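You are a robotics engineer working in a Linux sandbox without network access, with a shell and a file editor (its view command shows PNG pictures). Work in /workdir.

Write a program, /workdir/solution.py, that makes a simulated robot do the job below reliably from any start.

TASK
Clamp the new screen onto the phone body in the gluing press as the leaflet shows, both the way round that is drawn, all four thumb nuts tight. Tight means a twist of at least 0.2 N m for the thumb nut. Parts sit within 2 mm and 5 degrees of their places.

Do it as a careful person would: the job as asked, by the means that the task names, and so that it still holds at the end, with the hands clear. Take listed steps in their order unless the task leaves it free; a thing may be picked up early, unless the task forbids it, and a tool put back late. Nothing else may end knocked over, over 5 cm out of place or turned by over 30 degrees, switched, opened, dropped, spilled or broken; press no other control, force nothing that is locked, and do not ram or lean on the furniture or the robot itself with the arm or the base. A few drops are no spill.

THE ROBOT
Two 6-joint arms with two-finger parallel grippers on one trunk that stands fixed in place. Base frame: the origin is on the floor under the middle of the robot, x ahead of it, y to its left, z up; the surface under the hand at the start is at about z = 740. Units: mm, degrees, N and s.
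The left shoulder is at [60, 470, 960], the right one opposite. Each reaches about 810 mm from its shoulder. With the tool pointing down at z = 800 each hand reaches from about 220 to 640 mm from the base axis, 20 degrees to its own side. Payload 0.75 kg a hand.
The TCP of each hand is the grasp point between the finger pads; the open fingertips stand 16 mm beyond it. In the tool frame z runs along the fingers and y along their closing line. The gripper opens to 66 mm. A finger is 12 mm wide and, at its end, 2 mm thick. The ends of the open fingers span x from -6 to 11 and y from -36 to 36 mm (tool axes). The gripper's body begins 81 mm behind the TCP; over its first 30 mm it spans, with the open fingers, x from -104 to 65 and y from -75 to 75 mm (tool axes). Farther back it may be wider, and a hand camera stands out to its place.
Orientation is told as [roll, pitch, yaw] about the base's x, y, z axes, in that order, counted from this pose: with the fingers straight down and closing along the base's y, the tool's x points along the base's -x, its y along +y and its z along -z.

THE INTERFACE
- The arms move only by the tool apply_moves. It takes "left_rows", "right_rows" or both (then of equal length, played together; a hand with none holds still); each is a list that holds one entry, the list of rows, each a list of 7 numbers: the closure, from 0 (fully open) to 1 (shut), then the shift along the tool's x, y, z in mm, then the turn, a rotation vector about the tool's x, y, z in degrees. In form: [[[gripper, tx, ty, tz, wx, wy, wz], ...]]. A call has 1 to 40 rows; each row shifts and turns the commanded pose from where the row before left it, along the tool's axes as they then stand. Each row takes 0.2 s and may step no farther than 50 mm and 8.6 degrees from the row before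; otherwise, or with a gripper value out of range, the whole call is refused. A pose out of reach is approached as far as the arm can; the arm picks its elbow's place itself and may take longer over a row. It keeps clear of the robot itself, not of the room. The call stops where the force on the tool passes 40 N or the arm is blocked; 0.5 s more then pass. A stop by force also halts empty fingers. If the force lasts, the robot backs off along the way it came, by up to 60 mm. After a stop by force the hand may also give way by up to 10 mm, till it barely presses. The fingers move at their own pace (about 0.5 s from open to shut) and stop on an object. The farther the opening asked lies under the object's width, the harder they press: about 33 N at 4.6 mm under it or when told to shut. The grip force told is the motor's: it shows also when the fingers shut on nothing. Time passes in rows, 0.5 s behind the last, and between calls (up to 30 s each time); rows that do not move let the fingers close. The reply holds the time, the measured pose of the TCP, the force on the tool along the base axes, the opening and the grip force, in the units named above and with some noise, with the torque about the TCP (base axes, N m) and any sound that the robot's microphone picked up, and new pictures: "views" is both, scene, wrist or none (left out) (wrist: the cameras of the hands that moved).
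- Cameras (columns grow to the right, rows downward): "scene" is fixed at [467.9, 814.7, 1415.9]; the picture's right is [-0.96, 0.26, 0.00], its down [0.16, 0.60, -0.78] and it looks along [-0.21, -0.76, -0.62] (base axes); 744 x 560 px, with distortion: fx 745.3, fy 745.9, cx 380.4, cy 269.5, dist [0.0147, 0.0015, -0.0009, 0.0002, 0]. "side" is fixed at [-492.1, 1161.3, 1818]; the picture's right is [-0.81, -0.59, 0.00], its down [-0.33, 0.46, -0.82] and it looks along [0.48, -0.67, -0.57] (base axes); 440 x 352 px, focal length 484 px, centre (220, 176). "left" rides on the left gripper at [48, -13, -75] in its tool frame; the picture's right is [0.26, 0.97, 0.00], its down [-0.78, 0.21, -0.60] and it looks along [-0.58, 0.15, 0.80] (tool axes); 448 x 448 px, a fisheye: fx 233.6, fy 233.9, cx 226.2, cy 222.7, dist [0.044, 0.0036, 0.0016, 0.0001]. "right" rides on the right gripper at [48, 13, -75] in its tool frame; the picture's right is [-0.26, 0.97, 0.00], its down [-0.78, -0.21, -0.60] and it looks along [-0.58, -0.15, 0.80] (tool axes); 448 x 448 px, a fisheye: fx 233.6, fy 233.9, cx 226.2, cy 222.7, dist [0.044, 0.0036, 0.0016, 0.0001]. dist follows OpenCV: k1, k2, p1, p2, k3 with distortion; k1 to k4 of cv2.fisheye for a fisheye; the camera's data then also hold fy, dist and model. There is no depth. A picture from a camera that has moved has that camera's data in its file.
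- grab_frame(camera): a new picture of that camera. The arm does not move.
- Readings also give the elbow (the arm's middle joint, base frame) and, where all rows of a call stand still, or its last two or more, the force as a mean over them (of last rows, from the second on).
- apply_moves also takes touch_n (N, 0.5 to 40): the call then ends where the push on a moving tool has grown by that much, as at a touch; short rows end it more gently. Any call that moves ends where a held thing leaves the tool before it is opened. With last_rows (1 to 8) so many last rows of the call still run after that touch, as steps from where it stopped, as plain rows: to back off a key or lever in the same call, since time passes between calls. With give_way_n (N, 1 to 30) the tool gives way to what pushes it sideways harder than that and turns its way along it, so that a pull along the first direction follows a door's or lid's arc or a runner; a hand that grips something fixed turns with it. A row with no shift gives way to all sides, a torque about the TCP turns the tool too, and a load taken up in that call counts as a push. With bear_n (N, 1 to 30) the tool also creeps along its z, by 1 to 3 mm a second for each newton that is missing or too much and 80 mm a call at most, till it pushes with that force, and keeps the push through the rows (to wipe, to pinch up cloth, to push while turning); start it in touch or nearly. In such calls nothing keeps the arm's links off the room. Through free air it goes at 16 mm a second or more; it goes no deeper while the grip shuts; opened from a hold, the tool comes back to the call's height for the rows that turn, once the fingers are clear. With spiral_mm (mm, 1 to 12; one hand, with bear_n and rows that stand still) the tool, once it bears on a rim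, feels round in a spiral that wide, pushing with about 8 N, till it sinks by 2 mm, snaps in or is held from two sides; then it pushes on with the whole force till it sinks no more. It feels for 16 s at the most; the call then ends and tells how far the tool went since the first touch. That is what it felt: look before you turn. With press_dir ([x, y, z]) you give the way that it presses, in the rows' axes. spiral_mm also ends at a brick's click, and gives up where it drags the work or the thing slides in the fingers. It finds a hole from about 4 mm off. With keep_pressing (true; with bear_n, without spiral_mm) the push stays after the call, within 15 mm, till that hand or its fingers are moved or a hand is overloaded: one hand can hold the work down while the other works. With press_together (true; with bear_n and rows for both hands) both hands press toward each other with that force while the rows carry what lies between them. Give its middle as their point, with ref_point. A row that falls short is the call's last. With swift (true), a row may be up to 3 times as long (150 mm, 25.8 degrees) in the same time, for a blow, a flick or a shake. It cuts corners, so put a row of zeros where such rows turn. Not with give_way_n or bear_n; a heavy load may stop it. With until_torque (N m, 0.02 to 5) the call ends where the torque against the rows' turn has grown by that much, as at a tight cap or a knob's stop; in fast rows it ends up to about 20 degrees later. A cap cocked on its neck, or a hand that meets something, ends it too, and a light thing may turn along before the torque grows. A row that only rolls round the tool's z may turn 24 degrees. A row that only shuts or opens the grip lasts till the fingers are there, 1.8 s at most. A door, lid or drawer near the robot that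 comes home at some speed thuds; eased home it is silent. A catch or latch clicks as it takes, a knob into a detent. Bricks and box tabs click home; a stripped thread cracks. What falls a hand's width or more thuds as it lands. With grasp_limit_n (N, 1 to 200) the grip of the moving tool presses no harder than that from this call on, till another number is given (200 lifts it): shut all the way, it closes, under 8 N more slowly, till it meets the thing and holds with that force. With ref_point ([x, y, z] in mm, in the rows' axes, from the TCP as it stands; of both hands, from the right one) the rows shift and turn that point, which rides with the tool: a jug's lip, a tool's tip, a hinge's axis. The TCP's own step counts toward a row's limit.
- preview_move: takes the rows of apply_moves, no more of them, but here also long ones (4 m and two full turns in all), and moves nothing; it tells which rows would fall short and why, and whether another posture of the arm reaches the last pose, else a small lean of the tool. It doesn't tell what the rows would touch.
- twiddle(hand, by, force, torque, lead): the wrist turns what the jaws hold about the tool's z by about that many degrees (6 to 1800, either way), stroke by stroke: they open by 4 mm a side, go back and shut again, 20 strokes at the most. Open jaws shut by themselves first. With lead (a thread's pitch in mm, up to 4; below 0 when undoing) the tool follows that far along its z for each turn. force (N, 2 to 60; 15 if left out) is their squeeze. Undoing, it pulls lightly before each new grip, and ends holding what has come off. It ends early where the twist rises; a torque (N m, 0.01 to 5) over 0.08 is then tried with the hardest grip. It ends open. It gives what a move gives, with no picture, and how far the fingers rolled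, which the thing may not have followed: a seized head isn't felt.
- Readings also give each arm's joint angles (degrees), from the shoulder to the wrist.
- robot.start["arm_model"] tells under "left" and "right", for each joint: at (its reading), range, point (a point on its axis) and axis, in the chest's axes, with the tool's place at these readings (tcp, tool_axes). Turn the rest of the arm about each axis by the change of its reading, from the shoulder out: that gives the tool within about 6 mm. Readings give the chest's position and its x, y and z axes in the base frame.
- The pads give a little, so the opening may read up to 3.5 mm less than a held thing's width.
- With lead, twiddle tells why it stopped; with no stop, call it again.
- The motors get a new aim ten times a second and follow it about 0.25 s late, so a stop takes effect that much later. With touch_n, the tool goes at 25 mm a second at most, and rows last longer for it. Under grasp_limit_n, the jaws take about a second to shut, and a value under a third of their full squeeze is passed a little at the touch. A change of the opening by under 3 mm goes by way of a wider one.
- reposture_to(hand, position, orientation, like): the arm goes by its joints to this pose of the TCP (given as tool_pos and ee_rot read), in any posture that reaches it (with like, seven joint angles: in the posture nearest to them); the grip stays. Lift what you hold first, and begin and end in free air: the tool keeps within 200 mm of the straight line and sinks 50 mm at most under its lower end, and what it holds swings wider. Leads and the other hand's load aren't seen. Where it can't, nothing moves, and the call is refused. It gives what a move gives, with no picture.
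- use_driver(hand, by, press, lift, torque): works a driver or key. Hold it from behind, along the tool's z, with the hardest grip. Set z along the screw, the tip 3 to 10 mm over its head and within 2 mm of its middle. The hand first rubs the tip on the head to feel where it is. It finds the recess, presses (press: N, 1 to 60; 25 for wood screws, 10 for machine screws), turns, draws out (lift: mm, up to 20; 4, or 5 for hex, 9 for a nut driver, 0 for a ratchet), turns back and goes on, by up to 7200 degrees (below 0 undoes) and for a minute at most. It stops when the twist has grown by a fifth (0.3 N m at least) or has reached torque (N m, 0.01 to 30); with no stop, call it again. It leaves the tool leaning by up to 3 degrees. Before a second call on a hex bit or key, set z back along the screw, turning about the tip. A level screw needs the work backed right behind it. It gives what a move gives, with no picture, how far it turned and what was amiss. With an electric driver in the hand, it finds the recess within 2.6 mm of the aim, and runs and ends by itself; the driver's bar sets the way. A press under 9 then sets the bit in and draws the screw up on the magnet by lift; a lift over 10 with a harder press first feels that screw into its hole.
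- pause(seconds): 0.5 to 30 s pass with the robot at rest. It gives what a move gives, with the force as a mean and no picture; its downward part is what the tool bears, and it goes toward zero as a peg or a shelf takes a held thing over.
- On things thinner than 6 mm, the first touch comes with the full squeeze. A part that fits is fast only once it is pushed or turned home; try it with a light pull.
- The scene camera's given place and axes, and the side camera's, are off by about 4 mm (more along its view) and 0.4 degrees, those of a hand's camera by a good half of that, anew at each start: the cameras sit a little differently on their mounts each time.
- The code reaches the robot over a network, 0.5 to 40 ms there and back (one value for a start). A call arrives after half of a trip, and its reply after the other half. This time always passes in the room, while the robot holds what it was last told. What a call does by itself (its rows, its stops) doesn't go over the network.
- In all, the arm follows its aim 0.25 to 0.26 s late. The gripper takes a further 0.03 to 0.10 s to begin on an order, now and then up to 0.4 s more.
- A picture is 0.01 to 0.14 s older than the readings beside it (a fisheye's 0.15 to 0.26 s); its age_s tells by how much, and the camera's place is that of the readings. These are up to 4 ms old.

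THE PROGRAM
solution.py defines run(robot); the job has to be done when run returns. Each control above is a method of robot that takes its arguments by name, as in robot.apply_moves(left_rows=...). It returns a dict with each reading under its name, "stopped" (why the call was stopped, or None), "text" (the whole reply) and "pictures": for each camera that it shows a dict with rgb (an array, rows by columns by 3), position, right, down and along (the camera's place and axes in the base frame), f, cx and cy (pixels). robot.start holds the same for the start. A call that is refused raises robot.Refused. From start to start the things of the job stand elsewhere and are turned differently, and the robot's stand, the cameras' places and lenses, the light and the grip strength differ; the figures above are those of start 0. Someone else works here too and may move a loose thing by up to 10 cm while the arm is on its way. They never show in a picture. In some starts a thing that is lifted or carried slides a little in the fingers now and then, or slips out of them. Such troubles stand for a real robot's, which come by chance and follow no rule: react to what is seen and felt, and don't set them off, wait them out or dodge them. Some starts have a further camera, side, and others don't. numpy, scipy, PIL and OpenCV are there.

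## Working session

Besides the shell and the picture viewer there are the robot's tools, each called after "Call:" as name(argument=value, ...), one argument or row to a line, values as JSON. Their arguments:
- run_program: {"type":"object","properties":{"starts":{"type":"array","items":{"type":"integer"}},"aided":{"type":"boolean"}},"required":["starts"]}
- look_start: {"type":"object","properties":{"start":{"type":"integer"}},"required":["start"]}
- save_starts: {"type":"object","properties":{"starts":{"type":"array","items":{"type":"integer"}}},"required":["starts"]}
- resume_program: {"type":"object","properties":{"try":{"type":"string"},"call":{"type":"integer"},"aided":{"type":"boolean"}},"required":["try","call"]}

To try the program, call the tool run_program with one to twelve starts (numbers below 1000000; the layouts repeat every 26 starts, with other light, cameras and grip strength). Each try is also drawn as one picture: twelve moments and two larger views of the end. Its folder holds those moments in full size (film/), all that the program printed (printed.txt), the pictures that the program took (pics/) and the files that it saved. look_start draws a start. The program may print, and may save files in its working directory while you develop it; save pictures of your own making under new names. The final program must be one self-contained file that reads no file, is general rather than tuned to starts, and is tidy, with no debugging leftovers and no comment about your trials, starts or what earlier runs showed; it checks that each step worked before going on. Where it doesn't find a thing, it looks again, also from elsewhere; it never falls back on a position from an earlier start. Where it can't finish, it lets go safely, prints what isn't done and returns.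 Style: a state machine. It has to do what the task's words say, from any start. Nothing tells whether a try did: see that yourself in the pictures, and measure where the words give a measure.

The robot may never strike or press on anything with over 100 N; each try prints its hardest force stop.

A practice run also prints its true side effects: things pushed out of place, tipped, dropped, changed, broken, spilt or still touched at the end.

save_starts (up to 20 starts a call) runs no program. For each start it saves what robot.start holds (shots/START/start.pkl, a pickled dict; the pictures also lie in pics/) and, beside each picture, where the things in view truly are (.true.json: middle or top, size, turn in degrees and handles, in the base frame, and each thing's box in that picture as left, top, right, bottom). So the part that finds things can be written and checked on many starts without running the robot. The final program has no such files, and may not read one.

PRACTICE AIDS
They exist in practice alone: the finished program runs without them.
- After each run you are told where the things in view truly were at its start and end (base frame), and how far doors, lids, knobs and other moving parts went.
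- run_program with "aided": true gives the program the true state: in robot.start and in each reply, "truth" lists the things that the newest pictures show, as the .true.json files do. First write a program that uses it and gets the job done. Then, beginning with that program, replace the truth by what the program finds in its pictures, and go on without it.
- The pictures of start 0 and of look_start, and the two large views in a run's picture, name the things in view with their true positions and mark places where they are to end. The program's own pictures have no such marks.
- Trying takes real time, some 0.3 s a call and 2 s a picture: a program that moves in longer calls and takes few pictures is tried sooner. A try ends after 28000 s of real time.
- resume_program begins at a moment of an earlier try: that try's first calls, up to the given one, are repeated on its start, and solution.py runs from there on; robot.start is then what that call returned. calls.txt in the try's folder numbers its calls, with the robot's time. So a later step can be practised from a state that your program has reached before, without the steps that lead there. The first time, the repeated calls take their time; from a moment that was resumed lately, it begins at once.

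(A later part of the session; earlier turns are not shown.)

```bash
cd /workdir && cat src/f_find.py src/d_world.py
```

```text
# ---------------------------------------------------------------- what is on the table

# Colours as lightness in per cent of the table's, and as the two tints less the table's.
TINTS = {
    "black": lambda L, a, b: L < 55,
    "brass": lambda L, a, b: (b > 34) & (a < -16) & (a > -75),
    "white": lambda L, a, b: (L > 108) & (np.abs(b + 2) < 13) & (a < -8) & (a > -28),
    "red": lambda L, a, b: (a < -60) & (b < 35),
    "orange": lambda L, a, b: (a < -55) & (b > 38),
    "green": lambda L, a, b: (a > 26) & (b > 12),
}
RAISED = (0, 1, 16, 32, 48)     # how much higher than usual a fallen thing may lie
CELL, CORNER, CELLS = 2.0, np.array([100.0, -700.0]), (700, 450)
LEAFLET_WIDTH, TABLE_DEPTH = 416.0, 190.0
STAND_FRONT, STAND_TOP = 195.0, 825.0


def tinted(view, kind):
    """Masks of the kind's colour; a second one tells black things from their shadows, or finds white ones in shade."""
    L, a, b = view.tints
    masks = [TINTS[kind.tint](L, a, b)]
    if kind.tint == "black":
        masks.append(L < 42)
    elif kind.tint == "white":
        ground = cv2.medianBlur(np.clip(L, 0, 255).astype(np.uint8), 51)
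        masks.append((L > 1.2 * ground) & (np.abs(b - 3) < 16) & (a < 0) & (a > -28))
    return masks


def cells(points):
    """The column and row of each point in a map of the table."""
    return np.clip(np.round((points[..., :2] - CORNER) / CELL), 0, (CELLS[1] - 1, CELLS[0] - 1)).astype(np.int32)


@dataclass
class Find:
    """A thing seen in a picture: the guess that the fit began from, and how its colour fills and surrounds it."""
    thing: Thing
    guess: np.ndarray
    doubt: np.ndarray
    fit: Fit
    inside: float
    around: float


class Leaflet:
    """A tent card behind the work; its frame is at the middle of its foot, with x pointing back."""

    def __init__(self, slope, aside):
        self.slope, self.aside = slope, aside
        self.pose, self.sightings = None, []
        sheet, raised = oblong(330, LEAFLET_WIDTH, 0, centre=(165, 0)), pose(ry(-slope))
        edges = drawn(sheet, 8, (-0.15, 0.35, 0.2))
        self.corners, self.model = carry(raised, sheet), flat(edges[edges.point[:, 0] < 270].moved(raised))

    def sight(self, view, camera, work):
        """Look for it behind this point; its pose is the median of all sightings."""
        guess = pose(p=(work[0] + 85, work[1] + self.aside, TABLE))
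        X0 = inv(camera) @ guess
        X = view.search(self.model, [X0 @ pose(rz(a * DEG)) for a in (-2, 0, 2)], lattice(90, 4))
        fit = view.fit(self.model, X0, spread(50, 50, 1.5, 0.4, 0.4, 1.5), X)
        if fit.share > 0.55 and fit.count > 30 and np.linalg.eigvalsh(fit.info[:2, :2])[0] > 0.5:
            T = camera @ fit.X
            self.sightings.append((*T[:2, 3], yaw_of(T)))
        x, y, yaw = np.median(self.sightings or [(*guess[:2, 3], 0)], axis=0)
        self.pose = pose(rz(yaw), (x, y, TABLE))


class Bench:
    """The loose parts, the parts that are in the press, and the leaflets that stand behind them."""

    def __init__(self, world):
        self.world = world
        self.loose, self.placed = [], {}
        self.table_colour, self.calibrated = {}, {}
        self.leaflets = Leaflet(62.8 * DEG, 0), Leaflet(60 * DEG, -560)
        self.backdrop = np.full(CELLS, TABLE - 5, np.float32)

    @property
    def press(self):
        return self.world.pose["press"]

    def see(self, view):
        """Ready a picture for use: leave out the fingers, and measure its colours against the table's."""
        side = view.side
        if not self.calibrated.get(side) and view.opening > WIDE - 3:
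            self.calibrated[side] = self.world.calibrate(view)
        view = view.without(inv(self.world.mount[side]), fingers(view.opening))
        if side not in self.table_colour:
            ground, usable, _ = self.ground(view, TABLE)
            colour = view.colour[usable & (np.abs(ground[..., 0] - 430) < 180)]
            green = (colour[:, 0] > 30) & (np.abs(colour[:, 1] - 18) < 12) & (np.abs(colour[:, 2] - 9) < 14)
            self.table_colour[side] = np.median(colour[green], axis=0)
        L, a, b = self.table_colour[side]
        view.tints = 100 * view.colour[..., 0] / L, view.colour[..., 1] - a, view.colour[..., 2] - b
        return view

    def ground(self, view, z):
        """Where each pixel's ray meets this height, whether it does so steeply enough, and the area it covers."""
        camera = self.world.camera(view)
        rays = view.rays() @ camera[:3, :3].T
        steep, height = np.maximum(-rays[..., 2], 0.05), camera[2, 3] - z
        return (camera[:3, 3] + rays * (height / steep)[..., None], (view.free > 0) & (steep > 0.4),
                (height / view.lens["f"]) ** 2 / steep ** 3)

    def chart(self, view, work):
        """Take in where the leaflets stand behind this point of the table, and map their heights."""
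        camera = self.world.camera(view)
        row, column = np.indices(CELLS)
        ground = np.dstack([CORNER + CELL * np.dstack([column, row]), np.full(CELLS, TABLE)])
        self.backdrop = np.full(CELLS, TABLE - 5, np.float32)
        for leaflet in self.leaflets:
            leaflet.sight(view, camera, work)
            depth, lane, _ = np.moveaxis(carry(inv(leaflet.pose), ground), -1, 0)
            under = (depth > 0) & ((np.abs(lane) < LEAFLET_WIDTH / 2) | (depth > TABLE_DEPTH))
            self.backdrop[under] = np.maximum(self.backdrop, TABLE + depth * np.tan(leaflet.slope))[under]

    def heights(self, but=()):
        """A map of how high everything stands, with small margins; but lists loose things and places to leave out."""
        heights = grown(self.backdrop, 1)
        heights[:, :cells(np.array([STAND_FRONT, 0]))[0]] = STAND_TOP
        standing = ([(PRESS, self.press)] + [(t.kind, self.press @ t.pose) for place, t in self.placed.items() if place not in but]
                    + [(t.kind, t.pose) for t in self.loose if t not in but])
        pieces = [carry(T, piece) for kind, T in standing for piece in kind.pieces]
        things = np.zeros(CELLS, np.float32)
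        for piece in sorted(pieces, key=lambda piece: piece[:, 2].max()):
            cv2.fillConvexPoly(things, cv2.convexHull(cells(piece)), float(piece[:, 2].max()))
        return np.maximum(heights, things)

    @staticmethod
    def patch_match(view, kind, X):
        """How well the kind's colour fills its patch at this pose, and how far it runs on round the patch."""
        patch = view.outline(X, kind.patch)
        inside, around = grown(patch, -1) & view.free, (grown(patch, 5) - grown(patch, 2)) & view.free
        if not inside.any() or not around.any():
            return 0.0, 0.0
        return max(((mask[inside > 0].mean(), mask[around > 0].mean()) for mask in tinted(view, kind)),
                   key=lambda match: match[0] - match[1])

    def examine(self, view, kind, mark, reach, rest, fallen=False):
        """A find of a thing whose patch lies within reach of this point of the room; a fallen one may lie askew."""
        back = inv(self.world.camera(view))
        about = lambda R, point: pose(R, point - R @ kind.mark)
        gap = max(3, 300 / kind.radius) * DEG
        turns = np.arange(0, kind.period or gap, gap)
        X = view.search(kind, [back @ about(rz(a), mark) for a in turns], lattice(reach, 2.5))
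        T = inv(back) @ X
        mark, R = carry(T, kind.mark), T[:3, :3]
        ray = (mark - inv(back)[:3, 3]) / (mark[2] - inv(back)[2, 3])
        level = [back @ about(R @ rz(a * gap), mark + ray * dz) for a in ((-0.7, 0, 0.7) if kind.period else (0,))
                 for dz in ((-5, 0, 5) if kind.small else (-14, -7, 0, 7, 14))]
        X = view.search(kind, level, lattice(3, 1.5))
        T, doubt, fit = self.weigh(view, kind, X, rest, 0.7)
        askew = []
        model, least, reach = (TIPPED_WASHER, TIPPED, 7.5) if kind is WASHER else (kind, 7 * DEG, 3) if kind.small else (kind, 0, 6)
        if kind.small and fit.share < (0.9 if np.linalg.norm(X[:3, 3]) < 220 else 0.65 * (kind is NUT or fallen)):
            askew = [back @ about(turn(lean * DEG * axis) @ R, mark)
                     for axis in ring(1, 0, 12) for lean in {NUT: (43, 25), WASHER: (45, 30)}.get(kind, (15,))]
        elif fallen and not kind.small:
            askew = [X @ motion(np.array([0, 0, dz, roll * DEG, pitch * DEG, yaw * DEG])) for dz, roll, pitch, yaw
                     in itertools.product((-6, 0, 6), (-10, 0, 10), (-10, -5, 0, 5, 10), (-3, 0, 3))]
        if askew:
            other = self.weigh(view, model, view.search(model, askew, lattice(reach, 1.5)), rest, 10)
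            if other[2].share > fit.share + 0.12 and lean_of(inv(back) @ other[2].X) >= least:
                T, doubt, fit = other
        inside, around = self.patch_match(view, kind, fit.X)
        trace(view, "find", kind, fit, inside - around)  # DEV
        merit = fit.share + inside - around - np.linalg.norm(fit.X[:3, 3]) / 1000
        return Find(Thing(kind, inv(back) @ fit.X, merit, fallen), T, doubt, fit, inside, around)

    def weigh(self, view, kind, X, rest, lean):
        """Fit a thing from this start, knowing only about how high it rests and how far it may lean."""
        T = self.world.camera(view) @ X
        T[2, 3] = rest
        doubt = spread(15, 15, 0.2, 0.1, 0.1, 6) if kind is PRESS else spread(15, 15, 5, lean, lean, 6 if kind.period else 0.01)
        self.world.suppose("thing", T, doubt)
        X0, S, _ = self.world.expect(view, "thing")
        return T, doubt, view.fit(kind, X0, S, X, (4, 3, 2, 2) if lean < 1 or kind.small else (7, 5, 4, 3, 2, 2))

    def find(self, view, kind, raised=0, near=None):
        """The things of this kind that the view shows, the clearest first; fallen ones are sought raised by so much.

        Round the pose near, they are also sought by their edges alone.
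        """
        rest = kind.rest + raised
        ground, usable, area = self.ground(view, rest + kind.mark[2])
        marks, finds = [], []
        for mask in tinted(view, kind):
            count, label = cv2.connectedComponents((mask & usable).astype(np.uint8))
            total = np.bincount(label.ravel(), area.ravel(), count)
            marks += [np.average(ground[label == k], 0, area[label == k])
                      for k in np.flatnonzero((total[1:] > kind.area[0]) & (total[1:] < kind.area[1])) + 1]
        marks = [(mark, 18 if kind in (PAD, PLATE) else 5) for mark in marks]
        if near is not None:
            marks.append((np.r_[near[:2, 3], rest + kind.mark[2]], 40))
        for mark, reach in marks:
            known = any(np.hypot(*(carry(find.thing.pose, kind.mark) - mark)[:2]) < 15 for find in finds)
            if 180 < mark[0] < 800 and abs(mark[1]) < 600 and not known:
                find = self.examine(view, kind, mark, reach, rest, raised > 0)
                share, match = find.fit.share, find.inside - find.around
                if find.fit.count > 20 and (share > 0.55 and match > 0.5 and share + match > 1.3
                                            or near is not None and share > 0.7 and match > 0.2):
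                    finds.append(find)
        return sorted(finds, key=lambda find: -find.thing.merit)

    def locate(self, view, thing):
        """A find of a listed thing from close by, or None."""
        kind = thing.kind
        find = self.examine(view, kind, carry(thing.pose, kind.mark), 23, max(thing.pose[2, 3], kind.rest), thing.fallen)
        share = find.fit.share
        sure = share + find.inside > 1.35 or share > (0.8 if kind.small else 0.65)
        finds = [find] if find.fit.count > 30 and share > 0.55 and sure else []
        if not finds or share < 0.75:
            finds += [find for find in self.find(view, kind) if apart(find.thing.pose, thing.pose) < 28 + 0.3 * kind.radius]
        return max(finds, key=lambda find: find.thing.merit, default=None)

    def adopt(self, view, slot, find):
        """Follow this find from now on."""
        self.world.suppose(slot, find.guess, find.doubt)
        self.world.absorb(view, slot, find.fit)

    def gather(self, view, kinds, raised=(0,), near=None, close=False):
        """List the things that the view shows, if they rest on something; tells whether any was new.

        With near, only things round that pose count; from close by, they are also sought by their edges alone.
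        """
        known, back = len(self.loose), inv(self.world.camera(view))
        for leaflet in self.leaflets:
            view = view.without(back @ leaflet.pose, [leaflet.corners], 1)
        fitted = [carry(t.pose, piece) for t in self.placed.values() if t.kind in {WASHER, NUT} & set(kinds)
                  for piece in t.kind.pieces]
        view = view.without(back @ self.press, fitted + STUD_ENDS * (WASHER in kinds), 1)
        heights = self.heights(but=[thing for thing in self.loose if thing.kind in kinds])
        for kind, by in itertools.product(kinds, raised):
            for find in self.find(view, kind, by, near if close else None):
                column, row = cells(find.thing.pose[:3, 3])
                under, around = (heights[max(row - r, 0):row + r + 1, max(column - r, 0):column + r + 1]
                                 for r in (3, int(kind.radius / CELL)))
                rests = np.percentile(under, 25) - 8 < find.thing.pose[2, 3] < (around.max() + 20 if by else np.inf)
                if rests and (near is None or apart(find.thing.pose, near) < 160):
                    self.enter(find.thing)
        return len(self.loose) > known

    def enter(self, thing):
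        """List a loose part, unless it is listed from a better picture or lies in the press."""
        kind, placed = thing.kind, list(self.placed.values())
        if any(t.kind is kind and apart(self.press @ t.pose, thing.pose) < 1.3 * kind.radius
               for t in placed if kind.small or t is placed[-1]):
            return
        same = [t for t in self.loose if t.kind is kind and apart(t.pose, thing.pose) < 0.5 * kind.radius + 22]
        thing.pose[2, 3] = max(thing.pose[2, 3], kind.rest - 2)
        if all(t.merit < thing.merit for t in same):
            self.loose = [t for t in self.loose if t not in same] + [thing]

    def overlaps(self, thing):
        """Whether a small thing lies within a large one's outline, and so may only be a part of that."""
        return thing.kind.small and any((np.abs(inv(t.pose) @ thing.pose[:, 3])[:2] < t.kind.corners.max(0)[:2]).all()
                                        for t in self.loose if not t.kind.small)

    def follow(self, view, slot, kind, strays=(0, 4)):
        """Look for a thing where it is expected, then as if it had strayed by so many mm, and take in what is seen.

        Gives the share of its edges that showed, or 0 if they were too few.
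        """
        X0, known, _ = self.world.expect(view, slot)
        best = needed = None
        for stray in strays:
            doubt = spread(stray, stray, 0, 0, 0, 0.5 * stray * (kind.period > 0))
            S = known + doubt
            reach = np.clip(3 * np.sqrt(S[0, 0] + S[1, 1]), 4, 18 + 2 * stray * (not kind.small))
            swing = min(3 * np.sqrt(S[5, 5]), 12 * DEG) * (kind.period > 0)
            n, lift = int(swing * kind.radius / 2), min(reach / 3, 4)
            starts = [X0 @ pose(rz(swing * k / max(n, 1))) for k in range(-n, n + 1)]
            X = view.search(kind, starts, lattice(reach, max(1.5, reach / 18), (-lift, 0, lift)))
            fit = view.fit(kind, X0, S, X, (4, 3, 2, 2))
            if best is None or fit.count > 1.15 * best.count + 10 * (slot == "press"):
                best, needed = fit, doubt
            if best.share > (0.6 if slot == "press" else 0.7):
                break
        trace(view, "follow", kind, best, motion_of(inv(X0) @ best.X))  # DEV
        share, count = (0.35, 35) if slot == "press" else (0.55, 20)
        if best.share < share or best.count < count:
            return 0.0
        self.world.doubt(slot, needed)
        self.world.absorb(view, slot, best)
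        return best.share


# ---------------------------------------------------------------- where things are

class World:
    """A Kalman filter over each arm's errors, the press's pose, and the pose of the one thing in question.

    An arm's error is an offset in each joint, and a small wander of the tool that fades as the arm moves.
    """
    OFFSETS = np.array([0.7, 0.7, 0.7, 2.2, 2.2, 2.2]) * DEG
    WANDER = spread(0.8, 0.8, 0.8, 0.35, 0.35, 0.35)
    SLOT = {"left": slice(0, 12), "right": slice(12, 24), "press": slice(24, 30), "thing": slice(30, 36)}

    def __init__(self):
        self.mount = {side: nominal_mount(side) for side in HANDS}
        self.error = {side: np.zeros(12) for side in HANDS}
        self.last = {side: None for side in HANDS}
        self.pose = {"press": np.eye(4), "thing": np.eye(4)}
        self.cov = np.zeros((36, 36))
        for side in HANDS:
            k = self.SLOT[side].start
            self.cov[k:k + 6, k:k + 6] = np.diag(self.OFFSETS ** 2)
            self.cov[k + 6:k + 12, k + 6:k + 12] = self.WANDER

    def true(self, side, read):
        """Where the tool is when the motors read this pose."""
        return forward(side, joints(side, read) + self.error[side][:6])[0] @ motion(self.error[side][6:])

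    def reading(self, side, T):
        """The joint angles that the motors read when the tool is at T."""
        return joints(side, T @ inv(motion(self.error[side][6:]))) - self.error[side][:6]

    def camera(self, view):
        return self.true(view.side, view.read) @ self.mount[view.side]

    def calibrate(self, view):
        """Find how the camera sits on its mount from the fingers' outline."""
        fit = view.fit(finger_outline(view.opening), inv(nominal_mount(view.side)), spread(2, 2, 2.5, 0.15, 0.15, 0.15),
                       reaches=(12, 8, 5, 3, 2, 2))
        if fit.share > 0.6:
            self.mount[view.side] = inv(fit.X)
        return fit.share > 0.6

    def travel(self, side, read):
        """Let the tool's wander fade over the way that the arm has gone."""
        if self.last[side] is not None:
            step = motion_of(inv(self.last[side]) @ read)
            keep = np.exp(-np.linalg.norm(step[:3]) / 500 - np.linalg.norm(step[3:]) / 1.5 - 0.01)
            k = slice(self.SLOT[side].start + 6, self.SLOT[side].stop)
            self.error[side][6:] *= keep
            self.cov[k] *= keep
            self.cov[:, k] *= keep
            self.cov[k, k] += (1 - keep ** 2) * self.WANDER
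        self.last[side] = read

    def suppose(self, slot, T, cov):
        k = self.SLOT[slot]
        self.pose[slot] = T
        self.cov[k] = self.cov[:, k] = 0
        self.cov[k, k] = cov

    def respin(self, slot, angle):
        """Turn the frame of a round thing about its own axis."""
        k, A = self.SLOT[slot], adjoint(pose(rz(-angle)))
        self.pose[slot] = self.pose[slot] @ pose(rz(angle))
        self.cov[k] = A @ self.cov[k]
        self.cov[:, k] = self.cov[:, k] @ A.T

    def doubt(self, slot, cov):
        self.cov[self.SLOT[slot], self.SLOT[slot]] += cov

    def expect(self, view, slot):
        """A thing's pose in the camera's frame, its covariance, and its derivative by the state."""
        side = view.side
        tool = self.true(side, view.read)
        back = -adjoint(inv(self.pose[slot]) @ tool)
        H = np.zeros((6, 36))
        H[:, self.SLOT[side]] = np.hstack([back @ forward(side, joints(side, view.read))[1], back])
        H[:, self.SLOT[slot]] = np.eye(6)
        X = inv(tool @ self.mount[side]) @ self.pose[slot]
        return X, H @ self.cov @ H.T + spread(0.1, 0.1, 0.15, 0.04, 0.04, 0.04), H

    def absorb(self, view, slot, fit):
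        X0, S, H = self.expect(view, slot)
        Si = np.linalg.inv(S)
        gain = self.cov @ H.T @ Si
        change = gain @ motion_of(inv(X0) @ fit.X)
        self.cov = self.cov - gain @ (S - np.linalg.inv(fit.info + Si)) @ gain.T
        self.cov = (self.cov + self.cov.T) / 2
        for side in HANDS:
            self.error[side] = self.error[side] + change[self.SLOT[side]]
        for name in self.pose:
            self.pose[name] = self.pose[name] @ motion(change[self.SLOT[name]])
```

```bash
cd /workdir && cat src/e_kinds.py && cat dev.py && cat st.py seg.py && cat t112.py
```

```text
# ---------------------------------------------------------------- the things of the job

@dataclass(eq=False)
class Kind:
    """A kind of thing: its looks, the coloured patch that gives it away, and how it is gripped."""
    name: str
    shapes: tuple
    tint: str
    area: tuple             # the patch's least and greatest area
    period: float           # the turn after which the thing looks the same; 0 if it is round
    rest: float             # the likeliest height of its underside
    gate: float = 0.0       # the height in the press at which it meets what guides it
    grips: tuple = ()       # x, y and the tool's yaw (degrees) in the thing's frame, the width, and a cost
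    band: tuple = (0, 0)    # the heights on the thing between which the fingertips hold it
    squeeze: float = 200.0  # the hardest that the fingers may press it (N)
    pieces: list = None
    patch: list = None

    def __post_init__(self):
        self.pieces = self.pieces or [piece for shape in self.shapes for piece in shape.pieces]
        self.patch = self.patch or self.pieces
        self.corners = np.vstack(self.pieces)
        self.mark = np.vstack(self.patch).mean(0)
        self.radius = np.hypot(*self.corners[:, :2].T).max()
        self.small = bool(self.radius < 30)

    def __call__(self, eye):
        return Edges.join([shape(eye) for shape in self.shapes])

    def alike(self):
        """The turns that leave the thing as it was."""
        return [pose(rz(a)) for a in np.arange(0, 2 * np.pi - 0.01, self.period or 15 * DEG)]


def arrow(tip, foot, half, z):
    return np.array([(tip, 0, z), (foot, -half, z), (foot, half, z)], float)


def across(width, spots=(0, -14, 14, -26, 26)):
    return tuple((x, 0, yaw, width, abs(x) / 7) for x in spots for yaw in (0, 180))


def all_round(width, diagonal=0):
    """Grips of a round thing; the diagonal ones cost more if it rests on a square post."""
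    return tuple((0, 0, yaw, width, diagonal * (20 < yaw % 90 < 70)) for yaw in range(0, 360, 15))


QUARTERS = ((1, 1), (-1, 1), (-1, -1), (1, -1))
STUDS = [(92.0 * sx, 34.3 * sy) for sx, sy in QUARTERS]
BASE_TOP, PIN_TOP, BLOCK_TOP, STUD_TOP = 14.0, 22.5, 30.8, 54.7
POSTS = [prism(ring(r, BASE_TOP, 8, stud), top - BASE_TOP) for stud in STUDS for r, top in ((6.5, 34), (4, STUD_TOP))]
STUD_ENDS = [prism(ring(4, 46, 8, stud), STUD_TOP - 46) for stud in STUDS]
NUT_WIDTH, PITCH = 26.5, 1.25
ASKEW = 8.0     # the cost of a grip that turns the thing as it closes, and so serves only to draw it out
BASE_ARROW, SCREEN_ARROW = arrow(-106.6, -84, 13.25, BASE_TOP), arrow(-46.7, -30.1, 10.05, 3)
BASE_RIM, BASE_MARK = drawn(oblong(220, 110, BASE_TOP), 2.5, (0, 0.6, 0)), drawn(BASE_ARROW, 1.5, (0, 0.15, 0))
LEG = np.array([(x, y, z) for x, z in ((0, 0), (13.1, 0), (13.1, 16.8), (1.7, 16.8), (0, 14.6)) for y in (-16, 13.1)])
BOARD = oblong(31.9, 46.9, 8, centre=(-41.3, 0))
HANDLE = prism(oblong(68, 15, 8), 23.5)
WASHER_RIM, WASHER_HOLE = drawn(ring(10, 3.8, 32), 2, (-0.25, 0.3, -0.1)), drawn(ring(4.4, 3.8, 16), 2, (0.25, -0.3, 0.1))

PRESS = Kind(
    "press", (flat(BASE_RIM, BASE_MARK),), "orange", (60, 520), 2 * np.pi, TABLE,
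    pieces=[prism(oblong(220, 110, 0), BASE_TOP)] + POSTS, patch=[BASE_ARROW])
BLOCK = Kind(
    "corner block", (Shape([LEG, LEG[:, [1, 0, 2]]], 1.2, (0.5, 0, 0),
                           [drawn(ring(2.7, 16.8, 12, hole), 2, (0.6, 0, 0)) for hole in ((8, -8), (-8, 8))]),),
    "black", (330, 1700), 2 * np.pi, 744, PIN_TOP, band=(4, 16.8),
    grips=tuple((x, y, yaw + flip + skew, width, ASKEW * (skew != 0))
                for skew in (0, -15, 15) for flip in (0, 180) for x, y, yaw, width in (
        (6.55, -1.45, 0, 29.1), (-1.45, 6.55, 90, 29.1), (6.55, -10, 90, 13.1), (-10, 6.55, 0, 13.1))))
PAD = Kind(
    "silicone pad", (Shape([prism(oblong(126.4, 58.3, 0, 3.5), 5)], 2.5, (0, 0.1, -0.05)),),
    "red", (3000, 11000), np.pi, 751, BLOCK_TOP, across(58), (0.5, 5))
BODY = Kind(
    "phone body", (Shape([prism(oblong(126.8, 58.4, 0, 5), 8)], 2.5, (0, 0.12, -0.1),
                         [drawn(BOARD, 2.5, (0, -0.15, 0)), drawn(oblong(60.5, 45.1, 8, centre=(9.05, 0)), 2.5, (0.4, 0, 0)),
                          drawn(oblong(13.8, 46.9, 8, centre=(50.4, 0)), 2.5, (0.4, 0, 0))]),),
    "green", (500, 2000), 2 * np.pi, 751, BLOCK_TOP, across(58), (1.5, 8), patch=[BOARD])
SCREEN = Kind(
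    "screen", (Shape([prism(oblong(126, 58.1, 0, 5.5), 3)], 2.5, (-0.2, 0, 0),
                     [drawn(oblong(98.9, 52.3, 3, centre=(0.8, 0)), 2.5, (0.15, 0, 0)),
                      drawn(SCREEN_ARROW, 1.5, (-0.2, 0.05, 0))]),),
    "orange", (60, 350), 2 * np.pi, 751, BLOCK_TOP, across(58), (-0.7, 3), patch=[SCREEN_ARROW])
PLATE = Kind(
    "pressure plate", (Shape([prism(oblong(212, 94, 0), 8)], 3, (0.3, -1.0, 0),
                             [drawn(ring(4.6, 8, 10, stud), 3, (-0.3, 1.0, 0)) for stud in STUDS]),
                       Shape([HANDLE], 2, (0.3, 0, 0))),
    "black", (750, 4500), np.pi, 741, STUD_TOP, across(15, (0,)), (13, 31.5), patch=[HANDLE])
WASHER = Kind(
    "washer", (flat(WASHER_RIM, WASHER_HOLE),),
    "white", (150, 520), 0, 749, STUD_TOP, all_round(20, 3), (0, 3.8), 14, pieces=[prism(ring(10, 0), 3.8)])
NUT = Kind(
    "thumb nut", (Shape([prism(ring(13.25, 6), 8.2), prism(ring(7.3, 0, 16), 6)], 1.7, (0, 0.1, -0.1),
                        [drawn(ring(4.3, 14.2, 16), 2, (0.3, 0, 0))]),),
    "brass", (280, 1100), 0, 743, STUD_TOP, all_round(NUT_WIDTH), (3.5, 14.2))
PARTS = (BLOCK, PAD, BODY, SCREEN, PLATE, WASHER, NUT)

# A tipped washer's side is as bright as its face, so that its whole outline shows.
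TIPPED_WASHER = replace(WASHER, shapes=(Shape([prism(ring(10, 0, 32), 3.8)], 2, (-0.2, 0.3, -0.1), [WASHER_HOLE]),))
TIPPED = 20 * DEG


def washer_in_shade(eye):
    """All of a washer's edges that show; between the fingers it may be lighter or darker than its ground."""
    rim, hole = (edges.moved(pose(p=(0, 0, -3.8)), 0) for edges in (WASHER_RIM, WASHER_HOLE))
    sight = hole.point + (eye - hole.point) * 3.8 / eye[2]
    return Edges.join([WASHER_RIM, WASHER_HOLE, rim[((eye - rim.point) * rim.outward).sum(1) > 15],
                       hole[np.hypot(*sight[:, :2].T) < 3.9]]).moved(np.eye(4), (0.35, 0.45, 0.2))


@dataclass(eq=False)
class Thing:
    """A loose part in the room's frame, or a part's place in the press's frame."""
    kind: Kind
    pose: np.ndarray
    merit: float = 0.0
    fallen: bool = False        # it may lie askew, and higher than usual
    misplaced: bool = False     # it is in the press, and was seen not to sit right


# The leaflet's steps, each with its places in the press, whose arrow points along -x.
STEPS = (
    [Thing(BLOCK, pose(rz(k * np.pi / 2), (63.4 * sx, 29.4 * sy, BASE_TOP))) for k, (sx, sy) in enumerate(QUARTERS)],
    [Thing(PAD, pose(p=(0, 0, BASE_TOP)))],
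    [Thing(BODY, pose(p=(0, 0, 19)))],
    [Thing(SCREEN, pose(p=(0, 0, 27)))],
    [Thing(PAD, pose(p=(0, 0, 30)))],
    [Thing(PLATE, pose(p=(0, 0, 35)))],
    [Thing(WASHER, pose(p=(*stud, 43))) for stud in STUDS],
    [Thing(NUT, pose(p=(*stud, 47))) for stud in STUDS],
)


def plate_over_base(eye):
    """The plate's far top edges, where they show against the base."""
    rim = drawn(oblong(212, 94, 8), 4, (0, -0.8, 0))
    behind = rim.point + (rim.point - eye) * 29 / (eye[2] - 8)
    return rim[(np.abs(behind[:, :2]) < (108, 53)).all(1) & (((eye - rim.point) * rim.outward).sum(1) < 0)]


# What shows well of the parts once the plate is on.
UNDER_GLASS = {
    PAD: [flat(drawn(oblong(126.4, 58.3, 5), 4, (0, 0.45, 0)))],
    PLATE: [plate_over_base, Shape([HANDLE], 3, (0.3, 0, 0))],
    WASHER: [Shape(WASHER.pieces, 3, (-0.1, 0.3, -0.25))],
}


def assembly(placed, glass, eye):
    """The press as seen from eye with these parts in it, and with the plate over it at the pose glass, or None."""
    solids = [(None, planes_of(post)) for post in POSTS]
    solids += [(t, planes_of(carry(t.pose, piece))) for t in placed for piece in (t.kind.patch if t.kind is PLATE else t.kind.pieces)]
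    parts = [(None, BASE_RIM), (None, BASE_MARK)]
    if glass is None:
        parts += [(t, BLOCK(carry(inv(t.pose), eye))[::2].moved(t.pose)) for t in placed if t.kind is BLOCK]
    else:
        bare, dimmed = (crossing(planes_of(carry(glass, PLATE.pieces[0])), BASE_RIM.point, eye, margin) for margin in (1.5, -1.5))
        parts = [(None, BASE_RIM[bare < 0]), (None, BASE_RIM[dimmed > 0].moved(np.eye(4), (0, 1.2, 0))),
                 (None, BASE_MARK.moved(np.eye(4), (0, 0.35, 0)))]
        for t in placed:
            parts += [(t, shape(carry(inv(t.pose), eye)).moved(t.pose)) for shape in UNDER_GLASS.get(t.kind, ())]
    return replace(PRESS, shapes=(flat(*(part[np.all([crossing(planes, part.point, eye, 1.0) < 3.5 for t, planes in solids
                                                      if t is None or t is not owner], 0)] for owner, part in parts)),))


# ======== development hooks
import pickle, time, os
np.set_printoptions(precision=2, suppress=True, linewidth=200)
_DEV = {"n": 0, "clock": 0.0, "t0": time.process_time()}


def _part(name):
    k = 0
    while os.path.exists(name + (str(k) if k else "")) and os.path.getsize(name + (str(k) if k else "")) > 30e6:
        k += 1
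    return name + (str(k) if k else "")


def note(*a, detail=False, show=False):
    s = "%d %.0fs " % (_DEV["n"], _DEV["clock"]) + " ".join("%.2f" % x if isinstance(x, float) else str(x) for x in a)
    with open("notes.txt", "a") as f:
        f.write(s + "\n")
    if show:
        print(s)


def keep(tag, **data):
    with open("keep.pkl", "ab") as f:
        pickle.dump((tag, _DEV["n"], data), f)


def trace(view, tag, kind, fit, extra=None):
    if tag != "find":
        note("   " + tag, kind.name, "%.2f" % fit.share, fit.count, extra / [1, 1, 1, DEG, DEG, DEG])
    keep("trace", what=tag, kind=kind.name, side=view.side, share=fit.share, count=fit.count, extra=extra, X=fit.X,
         marks=getattr(fit, "debug", (np.zeros((0, 2)), []))[:2])


import io, zlib, base64


def _named():
    named = {"kind " + k.name: k for k in PARTS + (PRESS,)}
    named.update({"place %d %d" % (i, j): p for i, step in enumerate(_ALL_STEPS) for j, p in enumerate(step)})
    named.update({"class " + c.__name__: c for c in (World, Bench, Arm, Thing, Plan, Leaflet)})
    return named


def snapshot(job, state):
    note("STATE", state.__name__)
    ids = {id(v): k for k, v in _named().items()}
    ids[id(job.arms["left"].robot)] = "robot"

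    class P(pickle.Pickler):
        def persistent_id(self, o):
            if isinstance(o, dict) and "pictures" in o and "text" in o:
                return "reply"
            if getattr(o, "__name__", "") == "<lambda>":
                return "lambda"
            return ids.get(id(o))
    f = io.BytesIO()
    P(f).dump(vars(job))
    with open(_part("snap.pkl"), "ab") as g:
        pickle.dump((_DEV["n"], state.__name__, zlib.compress(f.getvalue())), g)


def thaw(job, blob):
    named = dict(_named(), **{"lambda": None}, robot=job.arms["left"].robot, reply=job.arms["left"].robot.start)

    class U(pickle.Unpickler):
        def persistent_load(self, k):
            return named[k]
    vars(job).update(U(io.BytesIO(zlib.decompress(blob))).load())


def restore(job):
    pass


class Logged:
    def __init__(self, robot):
        self._r = robot
        self.start = robot.start
        self.Refused = robot.Refused
        self._log("start", {}, robot.start)

    def _log(self, name, kw, o):
        d = {k: v for k, v in o.items() if k != "pictures"}
        d["pictures"] = {k: dict({a: b for a, b in p.items() if a != "rgb"}, png=cv2.imencode(".png", p["rgb"])[1]) for k, p in o["pictures"].items()}
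        d["call"] = (name, kw)
        _DEV["clock"] = o.get("clock", _DEV["clock"])
        with open(_part("log.pkl"), "ab") as f:
            pickle.dump(d, f)

    def __getattr__(self, name):
        def call(**kw):
            o = getattr(self._r, name)(**kw)
            _DEV["n"] += 1
            self._log(name, kw, o)
            return o
        return call


_run = run


def run(robot):
    try:
        _run(Logged(robot))
    finally:
        print("cpu %.0f s" % (time.process_time() - _DEV["t0"]))
# stat.py RUNGLOB: one line per carry
import re,glob,sys
for f in sorted(glob.glob('/workdir/runs/%s/notes.txt'%sys.argv[1])):
    out=[];cur=None;t0=0
    for l in open(f):
        w=l.split();t=int(w[1][:-1])
        if w[2]=='plan': kind=re.match(r'[a-z ]+',' '.join(w[3:])).group().split()[-1][:3];side='L' if ' left ' in l else 'R';lean=re.search(r'lean (\d+)',l).group(1)
        if w[2]=='STATE':
            s=w[3]
            if s=='grasp': out.append('\n' *0+' | %d %s%s%s:'%(int(w[0]),kind,side,lean))
            elif s in('lay_down','seek','survey','recover','seek_press','screw','tighten','drag'): out.append(' '+s.upper()[:6]+('@%s'%w[0] if s not in('lay_down',) else ''))
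        elif w[2]=='feel': out.append('f')
        elif w[2]=='not' : out.append('X')
        elif w[2]=='seated': out.append('v')
        elif w[2]=='first': out.append('s')
        elif w[2]=='TROUBLE': out.append(' !'+' '.join(w[4:9]))
    print(f.split('/')[-2],'%ds'%t,''.join(out));print()
# seg.py run a b: compact notes
import sys,glob,re
for arg in sys.argv[1:]:
    run,a,b=arg.split(':')
    if '_' not in run: run=sorted(glob.glob('runs/*_start'+run))[-1][5:]
    print('==',arg)
    for l in open(f'runs/{run}/notes.txt'):
        n=int(l.split()[0])
        if int(a)<=n<=int(b):
            l=re.sub(r'^(\d+) \d+s +',r'\1 ',l.rstrip());l=re.sub(r'(\d\.\d)\d',r'\1',l) if not re.search('hold|follow|check|tighten|turned',l) else l
            print(re.sub(r' +',' ',l).replace('[ ','[').replace(' ]',']')[:150])
# first looks at the press in insert/check/screw states: does a wide refit find a better fit?
exec(open('fw.py').read())
from multiprocessing import Pool
def one(r):
    out=[]
    L=log(r);S=snaps(r);r0=_R();r0.start=unpack(L[0])
    for k,(n,name,blob) in enumerate(S[:-1]):
        if name not in ('insert','screw','tighten'): continue
        m=next((i for i in range(n+1,min(S[k+1][0]+1,len(L))) if L[i]['pictures']),None)
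        if m is None: continue
        J=Job(r0);thaw(J,blob)
        side=list(L[m]['pictures'])[0]
        if name=='insert' and side!=J.arm.side: continue
        J.arm=J.arms[side];J.arm.take(unpack(L[m]))
        try: view=J.see_hold() if name=='insert' else J.see()
        except Trouble: continue
        b=J.bench;placed=list(b.placed.values());glass=next((t.pose for t in placed if t.kind is PLATE),None)
        if J.hold is not None and J.plan.thing.kind is PLATE: glass=inv(b.press)@J.arm.tool@J.hold
        X0,Sg,_=J.world.expect(view,'press');model=assembly(placed,glass,inv(X0)[:3,3])
        stray=0;reach=np.clip(3*np.sqrt(Sg[0,0]+Sg[1,1]),4,18);swing=min(3*np.sqrt(Sg[5,5]),12*DEG)
        nn,lift=int(swing*PRESS.radius/2),min(reach/3,4)
        X=view.search(model,[X0@pose(rz(swing*k/max(nn,1))) for k in range(-nn,nn+1)],lattice(reach,max(1.5,reach/18),(-lift,0,lift)))
        f=view.fit(model,X0,Sg,X,(4,3,2,2))
        W=(16,12,8,6,4,3,2,2)
        g=view.fit(model,X0,Sg,f.X,W);h=view.fit(model,X0,Sg,X0,W)
        pl=(J.plan.place.pose if name=='insert' else J.nut.pose)[:3,3]
        d=lambda a:np.linalg.norm((carry(inv(f.X)@a.X,pl)-pl)[:2])
        out.append((r,m,name,J.plan.thing.kind.name,f.share,f.count,g.count,d(g),h.count,d(h)))
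        for p in L[m]['pictures'].values(): p.pop('rgb',None)
    return out
if __name__=='__main__':
    R=[r[5:] for r in sorted(glob.glob('runs/025_*')+glob.glob('runs/021_*'))]
    with Pool(4) as P: O=sum(P.map(one,R),[])
    pickle.dump(O,open('/tmp/O112.pkl','wb'))
    print(len(O))
    for o in O:
        if max(o[6],o[8])>1.08*o[5]: print(o[0],o[1],o[2],o[3][-6:],'%.2f %d | %d %.1f | %d %.1f'%o[4:])
```

```bash
cd /workdir && sed -n 1,205p src/a_geometry.py
```

```text
"""Clamp the new screen onto the phone body in the gluing press.

Units are mm and radians.  A pose is a 4x4 matrix; a small motion is a
6-vector (shift, turn) in the frame that it moves.
"""
import contextlib
import copy
import functools
import itertools
from dataclasses import dataclass, replace

import cv2
import numpy as np
from scipy.optimize import linear_sum_assignment
from scipy.spatial import ConvexHull
from scipy.spatial.transform import Rotation

cv2.setNumThreads(1)

DEG = np.pi / 180
TABLE = 740.0
UP = np.array([0.0, 0.0, 1.0])


class Trouble(Exception):
    """A step did not work; it may be tried again."""


# ---------------------------------------------------------------- rigid motions

def rx(a):
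    c, s = np.cos(a), np.sin(a)
    return np.array([[1, 0, 0], [0, c, -s], [0, s, c]])


def ry(a):
    c, s = np.cos(a), np.sin(a)
    return np.array([[c, 0, s], [0, 1, 0], [-s, 0, c]])


def rz(a):
    c, s = np.cos(a), np.sin(a)
    return np.array([[c, -s, 0], [s, c, 0], [0, 0, 1]])


def unit(v):
    v = np.asarray(v, float)
    return v / (np.linalg.norm(v, axis=-1, keepdims=True) + 1e-12)


def pose(R=None, p=(0, 0, 0)):
    T = np.eye(4)
    if R is not None:
        T[:3, :3] = R
    T[:3, 3] = p
    return T


def shifted(T, d):
    """The pose moved by d along the world's axes."""
    return pose(T[:3, :3], T[:3, 3] + d)


def inv(T):
    return pose(T[:3, :3].T, -T[:3, :3].T @ T[:3, 3])


def carry(T, points):
    return np.asarray(points, float) @ T[:3, :3].T + T[:3, 3]


def turn(v):
    return cv2.Rodrigues(np.array(v, float))[0]


def turn_vector(R):
    return Rotation.from_matrix(R).as_rotvec()


def turn_onto(a, b):
    """The shortest turn that takes the direction a to b."""
    axis = np.cross(a, b)
    return turn(unit(axis) * np.arctan2(np.linalg.norm(axis), np.dot(a, b)))


def motion(x):
    return pose(turn(x[3:]), x[:3])


def motion_of(T):
    return np.r_[T[:3, 3], turn_vector(T[:3, :3])]


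def adjoint(T):
    R = T[:3, :3]
    A = np.zeros((6, 6))
    A[:3, :3] = A[3:, 3:] = R
    A[:3, 3:] = np.cross(T[:3, 3], R.T).T
    return A


def yaw_of(T):
    return np.arctan2(T[1, 0], T[0, 0])


def lean_of(T):
    """The angle between a pose's z axis and the vertical line."""
    return np.arccos(np.minimum(1.0, np.abs(T[..., 2, 2])))


def wrap(a, period=2 * np.pi):
    return (a + period / 2) % period - period / 2


def spread(*sigmas):
    """A covariance from three deviations in mm and three in degrees."""
    return np.diag(np.array(sigmas, float) * [1, 1, 1, DEG, DEG, DEG]) ** 2


def apart(a, b):
    """The horizontal distance between two poses."""
    return np.hypot(*(a[:2, 3] - b[:2, 3]))


# ---------------------------------------------------------------- the robot's build

HANDS = ("left", "right")
SHOULDER = {"left": np.array([60.0, 470.0, 960.0]), "right": np.array([60.0, -470.0, 960.0])}
UPPER_ARM, FOREARM, HAND = np.array([59.55, 0.0, 300.0]), 300.0, 199.75
DOWN = np.diag([-1.0, 1.0, -1.0])
WIDE = 66.0
REACH = 598.0
TIP = np.array([2.5, 0.0, 16.4])


def forward(side, q):
    """The tool's pose at these joint angles, and its Jacobian in the tool's frame."""
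    R1 = rz(q[0])
    R2 = R1 @ ry(q[1])
    R3 = R2 @ ry(q[2])
    R4 = R3 @ rz(q[3])
    R5 = R4 @ ry(q[4])
    R6 = R5 @ rz(q[5])
    shoulder = SHOULDER[side]
    elbow = shoulder + R2 @ UPPER_ARM
    wrist = elbow + R3[:, 2] * FOREARM
    tcp = wrist + R6[:, 2] * HAND
    axes = np.array([UP, R1[:, 1], R1[:, 1], R3[:, 2], R4[:, 1], R5[:, 2]])
    levers = tcp - np.array([shoulder, shoulder, elbow, wrist, wrist, wrist])
    return pose(R6, tcp), np.vstack([(np.cross(axes, levers) @ R6).T, (axes @ R6).T])


def stretch(side, T):
    """How far the wrist is from the shoulder at this tool pose (or these poses)."""
    return np.linalg.norm(T[..., :3, 3] - T[..., :3, 2] * HAND - SHOULDER[side], axis=-1)


def joints(side, T):
    """The elbow-up joint angles for a tool pose (or for several)."""
    x, y, z = np.moveaxis(T[..., :3, 3] - T[..., :3, 2] * HAND - SHOULDER[side], -1, 0)
    upper, crank = np.linalg.norm(UPPER_ARM), np.arctan2(UPPER_ARM[0], UPPER_ARM[2])
    bend = np.arccos(np.clip((x * x + y * y + z * z - upper ** 2 - FOREARM ** 2) / (2 * upper * FOREARM), -1, 1))
    swing = np.arctan2(y, x)
    shoulder = (np.arctan2(np.hypot(x, y), z) - crank
                - np.arctan2(FOREARM * np.sin(bend), upper + FOREARM * np.cos(bend)))
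    pitch = shoulder + bend + crank
    along = np.stack([np.cos(swing) * np.sin(pitch), np.sin(swing) * np.sin(pitch), np.cos(pitch)], -1)
    across = np.stack([-np.sin(swing), np.cos(swing), 0 * swing], -1)
    M = np.stack([np.cross(across, along), across, along], -2) @ T[..., :3, :3]
    return np.stack([swing, shoulder, bend + crank, np.arctan2(M[..., 1, 2], M[..., 0, 2]),
                     np.arccos(np.clip(M[..., 2, 2], -1, 1)), np.arctan2(M[..., 2, 1], -M[..., 2, 0])], -1)


def within_reach(side, T, reach=REACH):
    """The pose, drawn level toward the shoulder as far as the arm needs."""
    w = T[:3, 3] - T[:3, 2] * HAND - SHOULDER[side]
    over = np.hypot(*w[:2]) - np.sqrt(reach ** 2 - w[2] ** 2)
    return shifted(T, -max(over, 0.0) * unit(w * (1, 1, 0)))


def swung(T, d):
    """The tool pose swung about the wrist, so that the fingers move by d."""
    R = turn(np.cross(T[:3, 2], d) / HAND)
    return pose(R @ T[:3, :3], T[:3, 3] + (R - np.eye(3)) @ T[:3, 2] * HAND)


def hand_at(x, y, z, lean=0.0):
    """A tool pose with the fingers down, tipped forward by lean degrees."""
    return pose(ry(-lean * DEG) @ DOWN, (x, y, z))


def nominal_mount(side):
    """The hand camera's pose in the tool's frame, as built."""
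    s = 1 if side == "right" else -1
    return pose(rz((90 + s * 14.83) * DEG) @ rx(-36.6 * DEG), (47.65, s * 12.65, -75.0))


def read_pose(side, reply):
    """The tool's pose by the motors; a picture's axes tell its turn more finely."""
    R = Rotation.from_euler("xyz", reply[side + "_ee_rot"], degrees=True).as_matrix() @ DOWN
    picture = reply["pictures"].get(side)
    if picture is not None:
        axes = np.array([picture["right"], picture["down"], picture["along"]]).T
        R = Rotation.from_matrix(axes @ nominal_mount(side)[:3, :3].T).as_matrix()
    return pose(R, reply[side + "_tool_pos"])
```

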